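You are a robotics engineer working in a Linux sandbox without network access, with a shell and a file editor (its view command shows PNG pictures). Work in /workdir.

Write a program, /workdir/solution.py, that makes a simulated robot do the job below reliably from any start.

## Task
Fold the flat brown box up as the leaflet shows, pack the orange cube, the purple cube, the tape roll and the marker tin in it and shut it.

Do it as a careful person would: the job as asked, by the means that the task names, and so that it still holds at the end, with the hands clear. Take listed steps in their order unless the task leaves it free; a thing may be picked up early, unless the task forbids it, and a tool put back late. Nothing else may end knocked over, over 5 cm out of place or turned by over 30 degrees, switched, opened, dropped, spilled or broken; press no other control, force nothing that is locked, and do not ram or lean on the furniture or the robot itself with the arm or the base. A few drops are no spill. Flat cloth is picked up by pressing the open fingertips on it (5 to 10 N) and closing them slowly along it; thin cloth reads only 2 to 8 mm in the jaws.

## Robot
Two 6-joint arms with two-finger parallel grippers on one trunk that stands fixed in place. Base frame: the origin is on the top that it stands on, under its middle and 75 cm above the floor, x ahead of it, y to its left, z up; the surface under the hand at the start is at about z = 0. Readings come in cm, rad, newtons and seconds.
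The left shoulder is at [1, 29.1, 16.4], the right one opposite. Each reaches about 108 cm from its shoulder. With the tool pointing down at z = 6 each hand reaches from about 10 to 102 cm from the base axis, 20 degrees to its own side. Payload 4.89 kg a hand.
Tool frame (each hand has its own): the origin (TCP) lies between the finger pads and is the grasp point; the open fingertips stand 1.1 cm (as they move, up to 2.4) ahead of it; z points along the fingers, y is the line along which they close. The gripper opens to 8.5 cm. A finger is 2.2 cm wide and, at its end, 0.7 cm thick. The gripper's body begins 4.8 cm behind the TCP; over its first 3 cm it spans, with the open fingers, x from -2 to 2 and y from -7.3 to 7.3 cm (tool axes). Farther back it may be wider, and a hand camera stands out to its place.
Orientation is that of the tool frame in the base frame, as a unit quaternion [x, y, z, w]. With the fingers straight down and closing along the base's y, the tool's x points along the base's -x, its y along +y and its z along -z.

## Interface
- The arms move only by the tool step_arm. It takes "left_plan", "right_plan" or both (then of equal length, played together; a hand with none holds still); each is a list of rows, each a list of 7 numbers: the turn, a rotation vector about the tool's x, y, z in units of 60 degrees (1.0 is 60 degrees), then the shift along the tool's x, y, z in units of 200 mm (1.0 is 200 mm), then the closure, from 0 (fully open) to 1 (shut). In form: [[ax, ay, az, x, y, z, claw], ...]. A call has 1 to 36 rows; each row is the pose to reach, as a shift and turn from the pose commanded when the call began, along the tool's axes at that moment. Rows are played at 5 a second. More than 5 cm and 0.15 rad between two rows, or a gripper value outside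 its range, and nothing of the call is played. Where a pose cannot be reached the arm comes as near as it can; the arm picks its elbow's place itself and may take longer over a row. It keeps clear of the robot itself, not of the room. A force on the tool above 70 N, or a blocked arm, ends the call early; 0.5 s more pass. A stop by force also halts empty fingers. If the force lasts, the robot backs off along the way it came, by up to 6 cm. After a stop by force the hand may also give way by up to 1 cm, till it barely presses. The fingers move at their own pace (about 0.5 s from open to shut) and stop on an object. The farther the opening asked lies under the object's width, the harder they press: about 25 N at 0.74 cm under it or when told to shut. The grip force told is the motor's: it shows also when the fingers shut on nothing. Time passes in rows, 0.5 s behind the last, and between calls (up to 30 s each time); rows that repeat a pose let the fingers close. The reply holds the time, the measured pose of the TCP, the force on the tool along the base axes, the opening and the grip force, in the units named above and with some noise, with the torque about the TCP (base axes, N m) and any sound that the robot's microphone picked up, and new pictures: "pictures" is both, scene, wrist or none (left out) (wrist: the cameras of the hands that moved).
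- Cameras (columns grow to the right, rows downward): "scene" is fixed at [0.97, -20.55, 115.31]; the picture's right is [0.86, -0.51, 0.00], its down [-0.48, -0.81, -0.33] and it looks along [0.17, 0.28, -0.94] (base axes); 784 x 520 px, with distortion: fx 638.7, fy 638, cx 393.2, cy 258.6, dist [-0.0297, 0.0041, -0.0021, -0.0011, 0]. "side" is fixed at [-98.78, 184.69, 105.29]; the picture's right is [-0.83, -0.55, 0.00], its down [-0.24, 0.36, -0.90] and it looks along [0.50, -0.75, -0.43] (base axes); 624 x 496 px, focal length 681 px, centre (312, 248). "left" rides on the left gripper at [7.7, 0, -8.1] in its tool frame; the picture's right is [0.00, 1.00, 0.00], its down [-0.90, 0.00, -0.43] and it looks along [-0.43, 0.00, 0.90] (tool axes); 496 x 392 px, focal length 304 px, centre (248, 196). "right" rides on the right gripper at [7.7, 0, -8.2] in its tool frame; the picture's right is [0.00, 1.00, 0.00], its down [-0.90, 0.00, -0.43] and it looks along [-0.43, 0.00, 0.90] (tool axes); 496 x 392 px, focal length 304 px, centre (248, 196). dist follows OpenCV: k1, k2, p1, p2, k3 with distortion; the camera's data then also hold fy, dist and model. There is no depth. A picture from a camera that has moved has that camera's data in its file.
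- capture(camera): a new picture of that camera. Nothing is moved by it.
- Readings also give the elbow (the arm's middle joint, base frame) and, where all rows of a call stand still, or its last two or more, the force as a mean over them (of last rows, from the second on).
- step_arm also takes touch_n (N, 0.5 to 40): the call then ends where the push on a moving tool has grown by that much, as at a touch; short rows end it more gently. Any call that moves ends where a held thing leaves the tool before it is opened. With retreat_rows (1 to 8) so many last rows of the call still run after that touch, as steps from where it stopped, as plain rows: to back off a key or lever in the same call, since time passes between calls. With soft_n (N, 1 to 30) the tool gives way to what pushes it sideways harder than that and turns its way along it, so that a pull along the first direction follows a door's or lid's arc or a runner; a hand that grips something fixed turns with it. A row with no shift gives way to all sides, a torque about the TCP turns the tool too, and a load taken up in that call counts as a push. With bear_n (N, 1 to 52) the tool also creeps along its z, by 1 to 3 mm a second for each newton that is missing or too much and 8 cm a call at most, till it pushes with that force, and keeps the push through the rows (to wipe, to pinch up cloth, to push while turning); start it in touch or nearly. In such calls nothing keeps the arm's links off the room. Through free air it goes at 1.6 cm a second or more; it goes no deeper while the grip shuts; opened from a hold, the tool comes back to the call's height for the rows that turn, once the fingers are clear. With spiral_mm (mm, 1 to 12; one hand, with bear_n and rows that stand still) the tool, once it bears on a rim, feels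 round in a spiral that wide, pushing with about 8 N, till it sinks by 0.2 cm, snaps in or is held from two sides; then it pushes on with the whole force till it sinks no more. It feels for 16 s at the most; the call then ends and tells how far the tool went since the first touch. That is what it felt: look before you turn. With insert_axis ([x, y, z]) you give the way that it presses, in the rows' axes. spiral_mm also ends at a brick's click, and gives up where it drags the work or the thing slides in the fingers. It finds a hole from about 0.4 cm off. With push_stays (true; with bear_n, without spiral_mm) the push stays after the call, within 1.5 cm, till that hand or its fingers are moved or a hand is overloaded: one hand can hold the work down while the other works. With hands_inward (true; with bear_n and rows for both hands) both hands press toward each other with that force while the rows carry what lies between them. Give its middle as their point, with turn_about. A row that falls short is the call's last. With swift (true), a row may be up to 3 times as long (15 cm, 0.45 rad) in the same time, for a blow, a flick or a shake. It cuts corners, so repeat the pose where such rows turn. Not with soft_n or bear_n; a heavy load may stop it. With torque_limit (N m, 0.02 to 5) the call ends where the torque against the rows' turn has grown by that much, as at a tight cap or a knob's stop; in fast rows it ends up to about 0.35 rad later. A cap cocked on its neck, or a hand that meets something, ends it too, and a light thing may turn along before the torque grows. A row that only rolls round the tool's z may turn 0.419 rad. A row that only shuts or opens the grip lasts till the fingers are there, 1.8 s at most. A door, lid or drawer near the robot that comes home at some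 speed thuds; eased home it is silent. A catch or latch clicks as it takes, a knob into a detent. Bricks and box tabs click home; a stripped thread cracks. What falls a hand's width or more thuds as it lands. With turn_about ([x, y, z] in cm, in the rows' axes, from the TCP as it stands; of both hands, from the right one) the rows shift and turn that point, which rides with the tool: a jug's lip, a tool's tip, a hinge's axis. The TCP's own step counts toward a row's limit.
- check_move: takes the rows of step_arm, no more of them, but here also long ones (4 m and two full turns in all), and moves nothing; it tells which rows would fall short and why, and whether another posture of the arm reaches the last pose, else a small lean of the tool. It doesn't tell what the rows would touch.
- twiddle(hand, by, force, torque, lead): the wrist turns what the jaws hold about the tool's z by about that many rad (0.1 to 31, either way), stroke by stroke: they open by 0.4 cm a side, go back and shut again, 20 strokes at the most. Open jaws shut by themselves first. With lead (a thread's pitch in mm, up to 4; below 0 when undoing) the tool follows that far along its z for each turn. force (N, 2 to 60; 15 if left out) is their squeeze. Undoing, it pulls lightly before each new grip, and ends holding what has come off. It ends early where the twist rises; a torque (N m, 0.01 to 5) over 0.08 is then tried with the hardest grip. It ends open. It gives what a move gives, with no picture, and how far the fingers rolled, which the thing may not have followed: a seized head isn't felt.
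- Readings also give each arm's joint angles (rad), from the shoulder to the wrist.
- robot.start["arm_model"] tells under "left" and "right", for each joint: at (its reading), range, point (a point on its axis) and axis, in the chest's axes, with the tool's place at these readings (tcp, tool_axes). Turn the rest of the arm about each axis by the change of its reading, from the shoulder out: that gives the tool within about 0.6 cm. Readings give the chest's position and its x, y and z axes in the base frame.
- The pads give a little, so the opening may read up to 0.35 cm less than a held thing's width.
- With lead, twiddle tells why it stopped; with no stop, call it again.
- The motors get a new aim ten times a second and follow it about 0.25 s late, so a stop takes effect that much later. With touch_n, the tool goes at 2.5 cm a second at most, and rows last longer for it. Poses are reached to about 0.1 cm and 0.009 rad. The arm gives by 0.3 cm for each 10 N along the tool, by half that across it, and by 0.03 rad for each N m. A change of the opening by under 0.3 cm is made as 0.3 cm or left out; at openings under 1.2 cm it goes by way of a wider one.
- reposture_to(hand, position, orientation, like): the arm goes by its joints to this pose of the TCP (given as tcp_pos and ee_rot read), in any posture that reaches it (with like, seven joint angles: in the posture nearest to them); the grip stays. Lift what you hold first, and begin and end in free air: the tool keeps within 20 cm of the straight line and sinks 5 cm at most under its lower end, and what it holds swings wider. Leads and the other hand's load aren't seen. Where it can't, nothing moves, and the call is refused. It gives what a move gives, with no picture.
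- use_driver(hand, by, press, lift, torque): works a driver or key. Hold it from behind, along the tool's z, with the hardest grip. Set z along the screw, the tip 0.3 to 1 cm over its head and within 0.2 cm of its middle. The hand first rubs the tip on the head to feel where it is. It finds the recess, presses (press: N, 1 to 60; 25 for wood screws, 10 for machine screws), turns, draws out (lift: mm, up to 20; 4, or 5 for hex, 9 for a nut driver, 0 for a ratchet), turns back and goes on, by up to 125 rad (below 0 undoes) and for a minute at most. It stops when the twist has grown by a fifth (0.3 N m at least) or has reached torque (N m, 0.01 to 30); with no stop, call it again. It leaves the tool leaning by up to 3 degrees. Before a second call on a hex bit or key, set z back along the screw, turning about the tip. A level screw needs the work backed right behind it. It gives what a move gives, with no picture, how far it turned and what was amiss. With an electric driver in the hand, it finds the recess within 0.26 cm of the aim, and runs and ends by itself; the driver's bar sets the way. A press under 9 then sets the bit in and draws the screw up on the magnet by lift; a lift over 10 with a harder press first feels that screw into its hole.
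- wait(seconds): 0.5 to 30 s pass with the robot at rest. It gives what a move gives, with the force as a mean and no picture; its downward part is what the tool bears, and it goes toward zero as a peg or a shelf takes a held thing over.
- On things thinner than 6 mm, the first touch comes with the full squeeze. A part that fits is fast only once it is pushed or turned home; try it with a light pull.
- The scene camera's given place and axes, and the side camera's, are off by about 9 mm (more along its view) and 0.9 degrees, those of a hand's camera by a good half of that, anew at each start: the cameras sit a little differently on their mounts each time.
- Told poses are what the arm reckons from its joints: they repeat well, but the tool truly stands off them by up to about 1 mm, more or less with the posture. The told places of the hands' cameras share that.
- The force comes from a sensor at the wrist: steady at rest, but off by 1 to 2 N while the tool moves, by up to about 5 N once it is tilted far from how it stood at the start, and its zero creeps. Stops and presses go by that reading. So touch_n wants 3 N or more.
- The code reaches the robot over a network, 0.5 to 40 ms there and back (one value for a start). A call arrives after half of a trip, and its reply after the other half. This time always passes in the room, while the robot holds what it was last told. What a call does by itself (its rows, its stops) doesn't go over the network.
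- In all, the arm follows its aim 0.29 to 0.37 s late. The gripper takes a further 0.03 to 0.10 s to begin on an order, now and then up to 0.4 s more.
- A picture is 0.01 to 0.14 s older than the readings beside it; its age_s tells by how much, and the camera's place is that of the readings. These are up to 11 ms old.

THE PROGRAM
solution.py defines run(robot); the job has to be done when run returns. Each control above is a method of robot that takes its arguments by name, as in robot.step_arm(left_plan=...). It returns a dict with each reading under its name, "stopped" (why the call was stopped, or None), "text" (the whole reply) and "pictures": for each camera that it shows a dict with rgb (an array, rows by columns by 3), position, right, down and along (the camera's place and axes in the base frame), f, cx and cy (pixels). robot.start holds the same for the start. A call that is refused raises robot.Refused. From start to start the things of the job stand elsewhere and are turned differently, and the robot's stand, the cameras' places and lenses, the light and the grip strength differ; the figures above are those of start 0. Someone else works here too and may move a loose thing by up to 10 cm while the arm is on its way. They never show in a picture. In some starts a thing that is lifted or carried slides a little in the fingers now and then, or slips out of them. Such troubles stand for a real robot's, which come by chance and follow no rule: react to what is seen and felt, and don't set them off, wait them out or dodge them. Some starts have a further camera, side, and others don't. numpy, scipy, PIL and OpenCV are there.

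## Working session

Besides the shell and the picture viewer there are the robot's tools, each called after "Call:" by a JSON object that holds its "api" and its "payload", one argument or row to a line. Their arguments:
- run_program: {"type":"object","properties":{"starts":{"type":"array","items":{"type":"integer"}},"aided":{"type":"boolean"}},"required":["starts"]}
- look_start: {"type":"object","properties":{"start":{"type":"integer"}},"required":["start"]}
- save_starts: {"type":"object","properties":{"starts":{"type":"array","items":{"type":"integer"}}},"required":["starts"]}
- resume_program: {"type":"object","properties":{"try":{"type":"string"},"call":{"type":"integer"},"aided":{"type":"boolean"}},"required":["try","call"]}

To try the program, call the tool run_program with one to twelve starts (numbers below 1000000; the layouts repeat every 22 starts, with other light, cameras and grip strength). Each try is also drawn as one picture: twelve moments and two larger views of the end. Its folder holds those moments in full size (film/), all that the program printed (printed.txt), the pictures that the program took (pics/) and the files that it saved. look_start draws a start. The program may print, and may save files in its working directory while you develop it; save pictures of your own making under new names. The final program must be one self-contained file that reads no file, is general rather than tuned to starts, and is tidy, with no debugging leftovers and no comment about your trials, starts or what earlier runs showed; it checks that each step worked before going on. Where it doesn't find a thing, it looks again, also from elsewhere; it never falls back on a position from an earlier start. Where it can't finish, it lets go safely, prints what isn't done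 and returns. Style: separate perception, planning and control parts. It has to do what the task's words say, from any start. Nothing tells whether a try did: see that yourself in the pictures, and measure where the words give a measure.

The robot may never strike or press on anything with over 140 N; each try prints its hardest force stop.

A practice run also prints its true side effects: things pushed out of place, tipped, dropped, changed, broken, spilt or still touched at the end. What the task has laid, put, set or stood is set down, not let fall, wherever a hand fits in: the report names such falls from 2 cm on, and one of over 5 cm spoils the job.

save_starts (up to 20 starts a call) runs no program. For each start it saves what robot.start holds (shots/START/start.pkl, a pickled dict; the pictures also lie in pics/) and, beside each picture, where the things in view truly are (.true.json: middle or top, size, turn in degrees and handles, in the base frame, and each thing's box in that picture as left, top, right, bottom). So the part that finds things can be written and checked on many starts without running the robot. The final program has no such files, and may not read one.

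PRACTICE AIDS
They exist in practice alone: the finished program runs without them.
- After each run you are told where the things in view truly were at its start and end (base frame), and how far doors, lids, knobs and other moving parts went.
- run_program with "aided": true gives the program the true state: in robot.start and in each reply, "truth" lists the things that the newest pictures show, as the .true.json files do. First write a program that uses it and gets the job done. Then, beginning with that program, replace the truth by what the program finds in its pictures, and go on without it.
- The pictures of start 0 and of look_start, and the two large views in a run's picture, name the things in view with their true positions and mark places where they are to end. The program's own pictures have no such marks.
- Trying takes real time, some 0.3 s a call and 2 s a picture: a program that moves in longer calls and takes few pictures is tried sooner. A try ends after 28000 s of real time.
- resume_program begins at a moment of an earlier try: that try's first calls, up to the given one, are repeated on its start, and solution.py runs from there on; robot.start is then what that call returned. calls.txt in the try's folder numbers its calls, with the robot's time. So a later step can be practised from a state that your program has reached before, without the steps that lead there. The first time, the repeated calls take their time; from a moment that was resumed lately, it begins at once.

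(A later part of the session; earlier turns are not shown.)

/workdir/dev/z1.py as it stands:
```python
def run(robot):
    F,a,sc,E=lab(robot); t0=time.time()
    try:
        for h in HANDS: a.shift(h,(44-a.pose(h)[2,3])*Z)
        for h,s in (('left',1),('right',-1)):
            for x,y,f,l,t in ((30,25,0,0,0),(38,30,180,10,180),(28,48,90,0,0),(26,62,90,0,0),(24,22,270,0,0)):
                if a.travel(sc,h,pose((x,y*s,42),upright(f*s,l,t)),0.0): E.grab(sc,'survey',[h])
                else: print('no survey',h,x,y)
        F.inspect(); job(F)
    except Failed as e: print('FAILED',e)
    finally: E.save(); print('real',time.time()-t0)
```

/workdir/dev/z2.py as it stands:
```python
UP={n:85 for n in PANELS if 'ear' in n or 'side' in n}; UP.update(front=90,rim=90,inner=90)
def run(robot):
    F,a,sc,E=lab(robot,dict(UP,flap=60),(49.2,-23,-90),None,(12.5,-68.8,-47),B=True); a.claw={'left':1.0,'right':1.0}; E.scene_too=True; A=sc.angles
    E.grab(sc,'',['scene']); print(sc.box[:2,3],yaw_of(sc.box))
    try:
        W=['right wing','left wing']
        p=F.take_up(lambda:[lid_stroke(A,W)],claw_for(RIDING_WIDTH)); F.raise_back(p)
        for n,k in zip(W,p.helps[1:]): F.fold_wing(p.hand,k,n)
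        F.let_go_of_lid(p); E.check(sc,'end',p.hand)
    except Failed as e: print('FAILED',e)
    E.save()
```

Call:
{"api": "resume_program", "payload": {
  "try": "075_start11",
  "call": 295,
  "aided": true
}}

```text
start 11: the program ran to its end; ended at 716 s after 117 calls; force stops 0; side effects: none; picture: runs/077_start11/film.png
truly, at the start (base frame, cm): flat brown box middle [9.6, -22.1, 0.2], turned 10.0 degrees; orange cube middle [13.2, -61.8, 2.1], turned -40.0 degrees; flat brown box inside top [9.6, -22.0, 0.3], turned 10.0 degrees; purple cube middle [19.5, -68.7, 2.1], turned -52.0 degrees; tape roll middle [5.4, -68.9, 1.4], turned -47.0 degrees; marker tin middle [11.8, -75.8, 1.9], turned -47.0 degrees; flat box leaflet middle [49.2, -23.0, 13.3], turned -90.0 degrees; small white box middle [48.1, 10.1, 3.4], turned -90.0 degrees; mailer box lid middle [74.0, -39.7, 7.5], turned to -0.0 degrees (shut 0.0, open 125.0); violet test lamp middle [43.6, -83.6, 4.2], turned 142.0 degrees; flat brown box right back ear middle [19.1, -7.8, 0.2], turned to 0.0 degrees (shut 90.0, open 0.0); large mailer box middle [77.2, -39.8, 4.1], turned -91.0 degrees; flat brown box right side middle [21.3, -20.0, 0.2], turned to 0.0 degrees (shut 90.0, open 0.0); test lamp switch middle [41.7, -86.1, 3.0], turned to 7.0 degrees (shut -7.0, open 7.0); flat brown box right lid wing middle [15.9, 4.1, 0.2], turned to 0.0 degrees (shut 90.0, open 0.0); flat brown box right front ear middle [23.5, -32.3, 0.2], turned to -0.0 degrees (shut 90.0, open 0.0)
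truly, at the end (base frame, cm): flat brown box middle [24.4, -16.8, 0.2], turned 0.0 degrees; flat brown box inside top [24.4, -16.6, 0.3], turned 0.0 degrees; purple cube middle [19.5, -68.7, 2.1], turned -52.0 degrees; tape roll middle [5.4, -68.9, 1.4], turned -47.0 degrees; flat brown box lid flap middle [24.4, 2.3, 21.1], turned to 104.3 degrees (shut 90.0, open 0.0); flat brown box left lid wing middle [13.5, 0.4, 12.6], turned to 9.5 degrees (shut 90.0, open 0.0); flat brown box lid middle [24.4, 0.6, 12.2], turned to 22.9 degrees (shut 90.0, open 0.0); flat brown box right lid wing middle [33.5, -1.1, 13.3], turned to 86.4 degrees (shut 90.0, open 0.0); flat brown box left back ear middle [17.7, -7.0, 2.7], turned to 85.6 degrees (shut 90.0, open 0.0); flat brown box back wall middle [24.4, -5.1, 1.9], turned to 43.3 degrees (shut 90.0, open 0.0); flat brown box right back ear middle [31.0, -7.0, 2.7], turned to 85.6 degrees (shut 90.0, open 0.0); flat brown box left side middle [14.9, -16.8, 2.7], turned to 89.1 degrees (shut 90.0, open 0.0); flat brown box right side middle [33.8, -16.8, 2.7], turned to 89.1 degrees (shut 90.0, open 0.0); flat brown box left front ear middle [17.9, -26.4, 2.7], turned to 89.6 degrees (shut 90.0, open 0.0); small white box middle [48.1, 10.1, 3.4], turned -90.0 degrees; flat brown box wall top middle [24.4, -26.4, 5.2], turned to 89.1 degrees (shut 90.0, open 0.0)
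truly, parts that move: mailer box lid turns from 0 (shut) to 125 (open) degrees: -0 at the start, -0 to -0 on the way, -0 at the end; flat brown box right back ear turns from 90 (shut) to 0 (open) degrees: 0 at the start, 0 to 87.2 on the way, 85.6 at the end; flat brown box right side turns from 90 (shut) to 0 (open) degrees: 0 at the start, 0 to 89.7 on the way, 89.1 at the end; test lamp switch turns from -7 (shut) to 7 (open) degrees: 7 at the start, 7 to 7 on the way, 7 at the end; flat brown box right lid wing turns from 90 (shut) to 0 (open) degrees: 0 at the start, 0 to 148.2 on the way, 86.4 at the end; flat brown box right front ear turns from 90 (shut) to 0 (open) degrees: -0 at the start, -0 to -0 on the way, -0 at the end; flat brown box left back ear turns from 90 (shut) to 0 (open) degrees: 81.4 at the start, 81.4 to 87.2 on the way, 85.6 at the end; flat brown box back wall turns from 90 (shut) to 0 (open) degrees: -0.2 at the start, -0.2 to 90.5 on the way, 43.3 at the end
ap=79.4
   ridden [ 2.1  3.3 17. ] F [-1.5  0.2  0.3] w 6.39 BOX=(22.0, -10.9, 0.1, -10.0, 0) flap=61.3 lid=111.0
   press [ 0.9  0.1 23.7] [ 0.6 -0.1 23.5] [0. 0. 0.]
   open [ 2.1  4.8 16.3] F [-1.  -0.3  1.1] w 3.04 BOX=(22.0, -10.9, 0.2, -10.0, 0) lid=115.0
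   open [ 2.1  8.1 17.5] F [-1.8 -0.9  2.6] w 3.07 flap=75.0 lid=110.0
   open [ 2.1 11.1 17.8] F [-1.1 -1.2  5.1] w 3.07 flap=106.8 lid=101.1
   open [ 2.1 13.1 17.5] F [ 0.9 -1.1  4.2] w 2.79 flap=123.5 lid=93.6
   open [ 2.1 14.  16.8] F [0.3 0.1 3.2] w 2.57 flap=134.4 lid=89.5
STOP stopped in row 5 (left hand): the held thing left the tool; the commanded pose is now the measured one [ 0.78 -0.08  2.08  1.99  1.57  0.61] [ 0.74 -0.12  2.73  2.75  1.74 -0.66]
   open [ 2.1 14.4 16. ] F [ 2.2 -0.2  3.1] w 1.67 flap=154.2
   open [ 2.  14.7 15. ] F [-0.5 -0.5  3.6] w 1.12 flap=167.7
   open [ 2.  14.7 15. ] F [ 0.9 -0.3  3.1] w 1.12 
   grip 0.84 27.9
   back up [ 2.   9.7 20.2] F [-1.2  5.7  1.7] w 1.33 LFE=89.6 flap=165.1 inner=89.9 lid=-1.9
   wing [12. 12. 20.] F [0.2 9.6 1.3] w 0.0 BOX=(20.5, -13.4, 0.5, -12.0, 1) LBE=87.1 RBE=87.1 Rwing=20.1 back=57.9 flap=172.0 lid=25.6
       1.05 [0.02, 0.01, -0.82]
   wing [12.1 10.6 20. ] F [2.6 8.  2.1] w 0.0 BOX=(21.1, -13.6, 0.5, -9.0, 2) Rwing=44.6
       1.08 [0.07, 0.0, -0.72]
   wing [11.5  9.5 20. ] F [ 4.6  6.3 -0.1] w 0.0 BOX=(21.2, -13.6, 0.5, -8.0, 2) Rwing=64.7
       1.08 [0.02, -0.08, -0.62]
   wing [10.1  8.4 19.9] F [5.  3.2 0.5] w 0.0 BOX=(21.1, -13.9, 0.7, -7.0, 3) Rwing=90.4 back=55.7 lid=27.6
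       0.84 [0.02, -0.13, -0.29]
   wing [ 6.6  9.  19.9] F [ 5.8 -2.5  0.1] w 0.0 BOX=(20.0, -13.4, 0.7, -11.0, 3) Rwing=148.2
       0.81 [0.06, -0.08, 0.02]
   wing [-12.1  11.9  20. ] F [ 1.3  6.4 -0.1] w 0.0 BOX=(22.9, -14.6, 0.4, -5.0, 1) Lwing=11.2 Rwing=86.5 back=53.5
       1.15 [-0.06, -0.16, 0.83]
   wing [-12.   10.6  19.9] F [-1.   7.6 -0.7] w 0.0 BOX=(24.3, -15.7, 0.6, -1.0, 2) Lwing=13.7 lid=25.6
       1.49 [-0.01, -0.03, 1.03]
   wing [-11.6   9.4  19.9] F [-4.4  7.8 -0.4] w 0.0 BOX=(25.4, -16.0, 0.7, 2.0, 2) Lwing=22.7
       1.61 [-0.01, -0.14, 1.03]
   wing [-10.5   8.4  20. ] F [-13.7   4.8   1.4] w 0.0 BOX=(27.0, -15.1, 0.6, 8.0, 2) Lwing=26.0 lid=29.2
       1.64 [0.04, -0.3, 1.09]
   wing [-7.   9.1 20.1] F [-19.1   4.1   2.1] w 0.0 BOX=(28.9, -13.8, 0.3, 18.0, 1) Lwing=10.1 lid=31.8
       1.92 [0.2, -0.08, 1.2]
   end [ 2.  11.3 24.9] F [-0.7 -0.4 -0.1] w 3.01 BOX=(24.4, -16.8, 0.2, 0.0, 0) back=43.3 flap=104.3 lid=22.9
```

```bash
cd /workdir; wc -l src/* dev/y_lib.py dev/z1.py dev/z2.py; cat src/00_head.py src/10_geometry.py
```

```text
   19 src/00_head.py
  352 src/10_geometry.py
   98 src/30_motion.py
  505 src/40_strokes.py
  142 src/50_control.py
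  406 src/60_folder.py
   94 dev/y_lib.py
   11 dev/z1.py
   11 dev/z2.py
 1638 total
"""Fold the flat box as its leaflet shows, pack the four goods in it and shut it.

Parts: geometry, models, perception, planning, control, and the job's steps.
Lengths are in cm, forces in N, joint angles in rad and all other angles in degrees.
"""
import re
from collections import namedtuple
from contextlib import suppress
from dataclasses import dataclass, field, replace
from functools import lru_cache
from itertools import product

import cv2
import numpy as np
from scipy import ndimage, optimize, sparse
from scipy.sparse.csgraph import dijkstra
from scipy.spatial.transform import Rotation


# ======================================================================================
# Geometry
# ======================================================================================
X, Y, Z = np.eye(3)
HANDS = ("left", "right")


class Failed(Exception):
    """A step of the job did not work."""


class FellShort(Failed):
    """The robot did not take a hand all the way to a pose."""


def other(hand):
    return HANDS[hand == "left"]


def unit(v):
    v = np.asarray(v, float)
    return v / np.linalg.norm(v, axis=-1, keepdims=True)


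def wrap(deg, period=360.0):
    return (deg + period / 2) % period - period / 2


def heading(deg):
    return np.array([np.cos(np.radians(deg)), np.sin(np.radians(deg)), 0.0])


def turn(axis, deg):
    """Rotation matrix about a unit axis."""
    k = np.array([[0, -axis[2], axis[1]], [axis[2], 0, -axis[0]], [-axis[1], axis[0], 0]], float)
    a = np.radians(deg)
    return np.eye(3) + np.sin(a) * k + (1 - np.cos(a)) * k @ k


def pose(p=(0, 0, 0), R=np.eye(3)):
    T = np.eye(4)
    T[:3, :3], T[:3, 3] = R, p
    return T


def planar(x, y, yaw):
    return pose((x, y, 0), turn(Z, yaw))


def yaw_of(T):
    return np.degrees(np.arctan2(T[1, 0], T[0, 0]))


def hinge(point, axis, deg):
    R = turn(axis, deg)
    return pose(point - R @ point, R)


def apply(T, points):
    return np.asarray(points, float) @ T[:3, :3].T + T[:3, 3]


def apply_all(Ts, points):
    """The points under each of several transforms."""
    return points @ np.swapaxes(Ts[..., :3, :3], -1, -2) + Ts[..., None, :3, 3]


def shifted(T, by):
    T = np.array(T)
    T[..., :3, 3] += by
    return T


def blend(A, B, share):
    """The pose that lies this share of the way from A to B."""
    spin = Rotation.from_matrix(A[:3, :3].T @ B[:3, :3]).as_rotvec()
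    return pose(A[:3, 3] + share * (B - A)[:3, 3], A[:3, :3] @ Rotation.from_rotvec(share * spin).as_matrix())


def gap(A, B):
    """Distance (cm) and angle (rad) between two poses."""
    cos = (np.trace(A[:3, :3].T @ B[:3, :3]) - 1) / 2
    return np.linalg.norm((A - B)[:3, 3]), np.arccos(np.clip(cos, -1, 1))


def upright(facing, lean=0.0, toward=0.0):
    """Fingers down, the hand camera on the side `facing`, the wrist leaning to the side `toward`."""
    return turn(heading(toward + 90), lean) @ turn(Z, facing) @ np.diag([1.0, -1.0, -1.0])


# ======================================================================================
# Models: the arms
# ======================================================================================
MIRROR = {"left": -1.0, "right": 1.0}
SHOULDER = {"left": np.array([6.0, 42.0, 16.4]), "right": np.array([6.0, -42.0, 16.4])}
UPPER_ARM, FOREARM, WRIST_LINK, TOOL_LENGTH = 42.5, 39.2, 10.0, 24.2
SHOULDER_OUT, ELBOW_IN, WRIST_OUT = 13.8, 13.1, 12.7
JOINT_LOW = np.array([-2.9, -1.6, 0.3, -1.1, 0.35, -3.03])
JOINT_HIGH = np.array([2.9, 1.9, 2.76, 4.7, 2.8, 3.03])
FULL_OPENING = 8.5


def opening(claw):
    return FULL_OPENING * (1 - claw)


def claw_for(width):
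    return float(np.clip(1 - width / FULL_OPENING, 0, 1))


def tip_ahead(claw):
    """How far the fingertips stand ahead of the TCP."""
    return np.interp(claw, [0, 0.25, 0.5, 0.75, 1], [1.1, 1.7, 2.12, 2.33, 2.36])


def at_tip(point, R, claw=1.0, finger=0):
    """The TCP pose that puts the end of one finger (+1, -1), or the middle of both (0), at a point."""
    offset = [0, finger * (opening(claw) / 2 + 0.35), tip_ahead(claw)]
    return pose(np.asarray(point, float) - R @ offset, R)


def joints_for(hand, poses):
    """Joint angles for TCP poses (elbow up, wrist not flipped); NaN where there are none."""
    s, side_step = MIRROR[hand], SHOULDER_OUT - ELBOW_IN + WRIST_OUT
    x, t = poses[..., :3, 0], poses[..., :3, 2]
    r = poses[..., :3, 3] - TOOL_LENGTH * t - SHOULDER[hand]
    dot = lambda a, b: (a * b).sum(-1)
    with np.errstate(invalid="ignore"):
        phi = np.arctan2(r[..., 1], r[..., 0]) - s * np.arcsin(side_step / np.hypot(r[..., 0], r[..., 1]))
        phi = (phi + np.pi) % (2 * np.pi) - np.pi
        u = np.stack([np.cos(phi), np.sin(phi), 0 * phi], -1)
        psi = np.arctan2(-dot(t, u), -t[..., 2])
        d = u * np.cos(psi)[..., None] - Z * np.sin(psi)[..., None]
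        out, up = dot(r, u) - WRIST_LINK * np.cos(psi), r[..., 2] + WRIST_LINK * np.sin(psi)
        elbow = np.arccos((out ** 2 + up ** 2 - UPPER_ARM ** 2 - FOREARM ** 2) / (2 * UPPER_ARM * FOREARM))
        lift = np.arctan2(out, up) - np.arctan2(FOREARM * np.sin(elbow), UPPER_ARM + FOREARM * np.cos(elbow))
        bend = np.arccos(s * (t[..., 1] * u[..., 0] - t[..., 0] * u[..., 1]))
        roll = s * np.arctan2(dot(np.cross(-d, x), t), dot(-d, x))
    return np.stack([s * phi, lift, elbow, lift + elbow - psi, bend, roll], -1)


def arm_frame(hand, q):
    """The vectors that the arm's links run along: shoulder point, up, the joints' common axis, upper
    arm, forearm, wrist link, and the tool's x, y and z."""
    s = MIRROR[hand]
    sin, cos = (lambda a: np.sin(a)[..., None]), (lambda a: np.cos(a)[..., None])
    phi, fore, psi = s * q[..., 0], q[..., 1] + q[..., 2], q[..., 1] + q[..., 2] - q[..., 3]
    u, a = X * cos(phi) + Y * sin(phi), s * (Y * cos(phi) - X * sin(phi))
    d = u * cos(psi) - Z * sin(psi)
    t = a * cos(q[..., 4]) - (u * sin(psi) + Z * cos(psi)) * sin(q[..., 4])
    x = -d * cos(q[..., 5]) - s * np.cross(t, d) * sin(q[..., 5])
    return np.stack([SHOULDER[hand] + 0 * u, Z + 0 * u, a, u * sin(q[..., 1]) + Z * cos(q[..., 1]),
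                     u * sin(fore) + Z * cos(fore), d, x, np.cross(t, x), t], -2)


TCP_MIX = np.array([1, 0, SHOULDER_OUT - ELBOW_IN + WRIST_OUT, UPPER_ARM, FOREARM, WRIST_LINK, 0, 0, TOOL_LENGTH])


def tcp_for(hand, q):
    frame = arm_frame(hand, q)
    T = np.zeros(q.shape[:-1] + (4, 4))
    T[..., :3, :3], T[..., :3, 3], T[..., 3, 3] = np.swapaxes(frame[..., 6:, :], -1, -2), TCP_MIX @ frame, 1
    return T


@lru_cache(None)
def ball_model(claw):
    """The arm as balls: their middles as mixes of arm_frame's vectors, their radii and their parts."""
    inner, wrist = SHOULDER_OUT - ELBOW_IN, TCP_MIX[2]
    balls = [("base", 7.0, 1, z, 0, 0, 0, 0, 0, 0, 0) for z in (-11, -5, 1)]
    balls += [("shoulder", 6.0, 1, 0, a, 0, 0, 0, 0, 0, 0) for a in (7, 11.5, 15.8)]
    balls += [("upper", 5.0, 1, 0, SHOULDER_OUT, h, 0, 0, 0, 0, 0) for h in np.linspace(6, 38, 8)]
    balls += [("elbow", 5.7, 1, 0, a, UPPER_ARM, 0, 0, 0, 0, 0) for a in (2.5, 8.5, 14.5)]
    balls += [("fore", 4.0, 1, 0, inner, UPPER_ARM, h, 0, 0, 0, 0) for h in np.linspace(5, 35, 8)]
    balls += [("wrist", 4.1, 1, 0, inner + a, UPPER_ARM, FOREARM, 0, 0, 0, 0) for a in (-2, 2, 6, 10)]
    balls += [("wrist", 4.1, 1, 0, wrist, UPPER_ARM, FOREARM, d, 0, 0, 0) for d in (-1, 3, 7, 11)]
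    balls += [("wrist", 4.1, 1, 0, wrist, UPPER_ARM, FOREARM, WRIST_LINK, 0, 0, t) for t in (-2, 4)]
    half, tip, knuckle = opening(claw) / 2, tip_ahead(claw), 6.0 - claw
    hand = [("hand", 3.9, 0, 0, z) for z in (-16.5, -13.3, -10.3)]
    hand += [("hand", 1.9, 8.2, 0, -9.2), ("hand", 1.0, 5.5, 0, -10.5), ("hand", 1.9, -3.7, 0, -9.2),
             ("hand", 2.0, 0, 0, -6.6)]
    for s in (1, -1):
        hand += [("hand", 1.8, 0, s * knuckle, -6.6), ("hand", 2.0, 0, s * 2.8, -6.6),
                 ("hand", 1.6, 0, s * (half + 1.8 + knuckle) / 2, (tip - 11.8) / 2),
                 ("link", 1.6, 0, s * (half + 1.6), tip - 5.2),
                 ("pad", 1.1, 0, s * (half + 0.5), tip - 2.9), ("pad", 1.0, 0, s * (half + 0.4), tip - 1.0)]
    balls += [(part, r, *TCP_MIX[:6], x, y, TOOL_LENGTH + z) for part, r, x, y, z in hand]
    return np.array([b[2:] for b in balls], float), np.array([b[1] for b in balls]), np.array([b[0] for b in balls])


RADII, PARTS = ball_model(0.0)[1:]
HEAVY = np.isin(PARTS, ("base", "shoulder", "upper"))
GRIPPER = np.isin(PARTS, ("hand", "link", "pad"))
GUARD = RADII + 2.0 * HEAVY + 0.5 * np.isin(PARTS, ("upper", "wrist"))  # the robot keeps this far from its own heavy links


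def balls_of(hand, q, claw):
    return ball_model(round(float(claw), 2))[0] @ arm_frame(hand, q)


def gripper_balls(poses, claw):
    return apply_all(poses, ball_model(round(float(claw), 2))[0][GRIPPER, 6:] - TOOL_LENGTH * Z)


def ball_gaps(A, ra, B, rb):
    """The least gap between two sets of balls; leading axes broadcast."""
    A, B = A.astype(np.float32), B.astype(np.float32)
    gaps = A @ np.swapaxes(-2 * B, -1, -2)
    gaps += (A * A).sum(-1)[..., :, None]
    gaps += (B * B).sum(-1)[..., None, :] + 0.01
    np.sqrt(gaps, out=gaps)
    gaps -= (ra[:, None] + rb).astype(np.float32)
    return gaps.min((-1, -2))


POST = [((-0.5, 0, 0), (-0.5, 0, 1), 5.4), ((-9, 0, 9), (2.5, 0, 9), 3.0), ((0, 0, 10), (-24, 0, 100), 2.6)]
FEET = {hand: SHOULDER[hand] + np.outer([-11, -5, 1], Z) for hand in HANDS}
TABLE_REAR = -5.0  # the table reaches at least as far back as the post's foot


def footprints(foot_radius):
    """The post's foot, its bracket and the arms' feet, as rods."""
    return [POST[0], ((-9, 0, 0.5), (2.5, 0, 0.5), 3.0)] + [(foot[0] - 9 * Z, foot[2], foot_radius) for foot in FEET.values()]


def rod_distance(points, rods):
    """Distance to the nearest of some round rods (two ends and a radius each)."""
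    distances = []
    for a, b, radius in rods:
        offset, axis = points - np.array(a), np.subtract(b, a)
        offset = offset - np.clip(offset @ axis / (axis @ axis), 0, 1)[..., None] * axis
        distances.append(np.sqrt(np.einsum("...i,...i", offset, offset)) - radius)
    return np.min(distances, axis=0)


# ======================================================================================
# Models: the box, in its own frame (x to its right, y toward the lid, z up from the table)
# ======================================================================================
CARD = 0.3


def mirrored(half):
    return list(half) + [(-x, y) for x, y in reversed(half)]


def box_panels():
    """Each panel's parent, a point on its crease, the crease's axis and its outline when flat."""
    panels = {
        "floor": (None, (0, 0), X, mirrored([(9.4, -9.9), (9.4, 9.9)])),
        "front": ("floor", (0, -9.9), -X, mirrored([(9.4, -14.9), (9.4, -9.9)])),
        "rim": ("front", (0, -14.9), -X, mirrored([(9.05, -15.55), (9.05, -14.9)])),
        "inner": ("rim", (0, -15.55), -X, mirrored([(8.8, -20.35), (9.05, -15.55)])),
        "back": ("floor", (0, 9.9), X, mirrored([(9.25, 9.9), (9.25, 15.0)])),
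        "lid": ("back", (0, 15.0), X, mirrored([(8.85, 15.0), (8.85, 33.7)])),
        "flap": ("lid", (0, 33.7), X, mirrored([(8.4, 33.7), (7.35, 37.75)])),
    }
    for s, name in ((1, "right"), (-1, "left")):
        flip = lambda points, sy=1: [(s * x, sy * y) for x, y in points]
        ear = [(9.65, 9.55), (14.25, 9.55), (14.25, 13.6), (13.3, 15.4), (9.65, 15.4)]
        wing = [(8.85, 15.3), (10.05, 15.8), (11.05, 16.8), (12.05, 18.3), (12.9, 20.0), (12.9, 31.1), (8.85, 32.8)]
        panels[name + " side"] = ("floor", (9.4 * s, 0), -s * Y, flip([(9.4, -9.7), (14.4, -9.7), (14.4, 9.7), (9.4, 9.7)]))
        panels[name + " front ear"] = (name + " side", (0, -9.55), -X, flip(ear, -1))
        panels[name + " back ear"] = (name + " side", (0, 9.55), X, flip(ear))
        panels[name + " wing"] = ("lid", (8.85 * s, 0), -s * Y, flip(wing))
    return {name: Panel(parent, np.array([*point, CARD / 2]), axis, np.array(outline))
            for name, (parent, point, axis, outline) in panels.items()}


Panel = namedtuple("Panel", "parent point axis outline")
PANELS = box_panels()


def panel_frame(name, angles):
    """The transform from the flat blank to where this panel is with the creases at these angles."""
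    panel = PANELS[name]
    if panel.parent is None:
        return np.eye(4)
    return panel_frame(panel.parent, angles) @ hinge(panel.point, panel.axis, angles.get(name, 0.0))


def raised_blocks(angles):
    """The panels that are off the table, as blocks: (pose of the middle, half sizes)."""
    blocks = {}
    for name, panel in PANELS.items():
        low, high, frame = panel.outline.min(0), panel.outline.max(0), panel_frame(name, angles)
        if not np.allclose(frame, np.eye(4), atol=0.1):
            blocks[name] = frame @ pose([*(low + high) / 2, CARD / 2]), np.array([*(high - low) / 2, CARD / 2])
    return blocks


def edge_points(outline, spacing, z):
    """Points along a closed outline."""
    corners = np.column_stack([outline, np.full(len(outline), z)])
    return np.concatenate([np.linspace(a, b, int(np.linalg.norm(b - a) / spacing) + 1, endpoint=False)
                           for a, b in zip(corners, np.roll(corners, -1, 0))])


def box_points(angles):
    return np.concatenate([apply(panel_frame(name, angles), edge_points(panel.outline, 1.2, CARD / 2))
                           for name, panel in PANELS.items()])


def block_distance(points, block):
    T, half = block
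    over = np.abs((points - T[..., None, :3, 3]) @ T[..., :3, :3]) - half
    outside = np.maximum(over, 0)
    return np.sqrt(np.einsum("...i,...i", outside, outside)) + np.minimum(over.max(-1), 0)


def blocks_distance(points, blocks):
    distance = np.full(points.shape[:-1], 99.0)
    for block in blocks:
        distance = np.minimum(distance, block_distance(points, block))
    return distance


# The leaflet's stand, in its own frame: x from the middle of its foot away from the reader.
LEAFLET_WIDTH, LEAFLET_DEPTH, LEAFLET_HEIGHT = 42.0, 19.3, 26.5
LEAFLET_UP, LEAFLET_FACE = turn(Y, 30) @ Z, turn(Y, 30) @ -X
TRAY_SIZE, TRAY_FLOOR, TRAY_RIM = np.array([21.0, 24.0]), 0.4, 1.3

# A good's frame has its origin under its middle. `period` is the turn after which it looks the same.
Good = namedtuple("Good", "width height radius period")
GOODS = {"orange cube": Good(3.4, 3.4, 2.3, 90), "purple cube": Good(3.4, 3.4, 2.3, 90),
         "tape roll": Good(5.0, 1.9, 2.6, 30), "marker tin": Good(4.9, 2.9, 2.5, 30)}


def leaflet_distance(points, leaflet):
    local = (points - leaflet[:3, 3]) @ leaflet[:3, :3]
    section = np.maximum.reduce([local @ LEAFLET_FACE, -local[..., 0], local[..., 0] - LEAFLET_DEPTH,
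                                 local[..., 2] - LEAFLET_HEIGHT])
    beside = np.abs(local[..., 1]) - LEAFLET_WIDTH / 2
    return np.hypot(np.maximum(section, 0), np.maximum(beside, 0)) + np.minimum(np.maximum(section, beside), 0)




def tray_distance(points, tray):
    """Distance to the tray's rim."""
    local = np.abs((points - tray[:3, 3]) @ tray[:3, :3])
    aside = np.abs((local[..., :2] - TRAY_SIZE / 2 + 0.3).max(-1)) - 0.3
    return np.hypot(np.maximum(aside, 0), np.maximum(local[..., 2] - TRAY_RIM, 0))


def goods_distance(points, goods):
    """Distance to the nearest of some goods, given as their poses by name."""
    distance = np.full(points.shape[:-1], 99.0)
    for name, T in goods.items():
        offset = points - T[:3, 3]
        aside, above = np.hypot(offset[..., 0], offset[..., 1]) - GOODS[name].radius, offset[..., 2] - GOODS[name].height
        distance = np.minimum(distance, np.where(above > 0, np.hypot(np.maximum(aside, 0), above), aside))
    return distance
```

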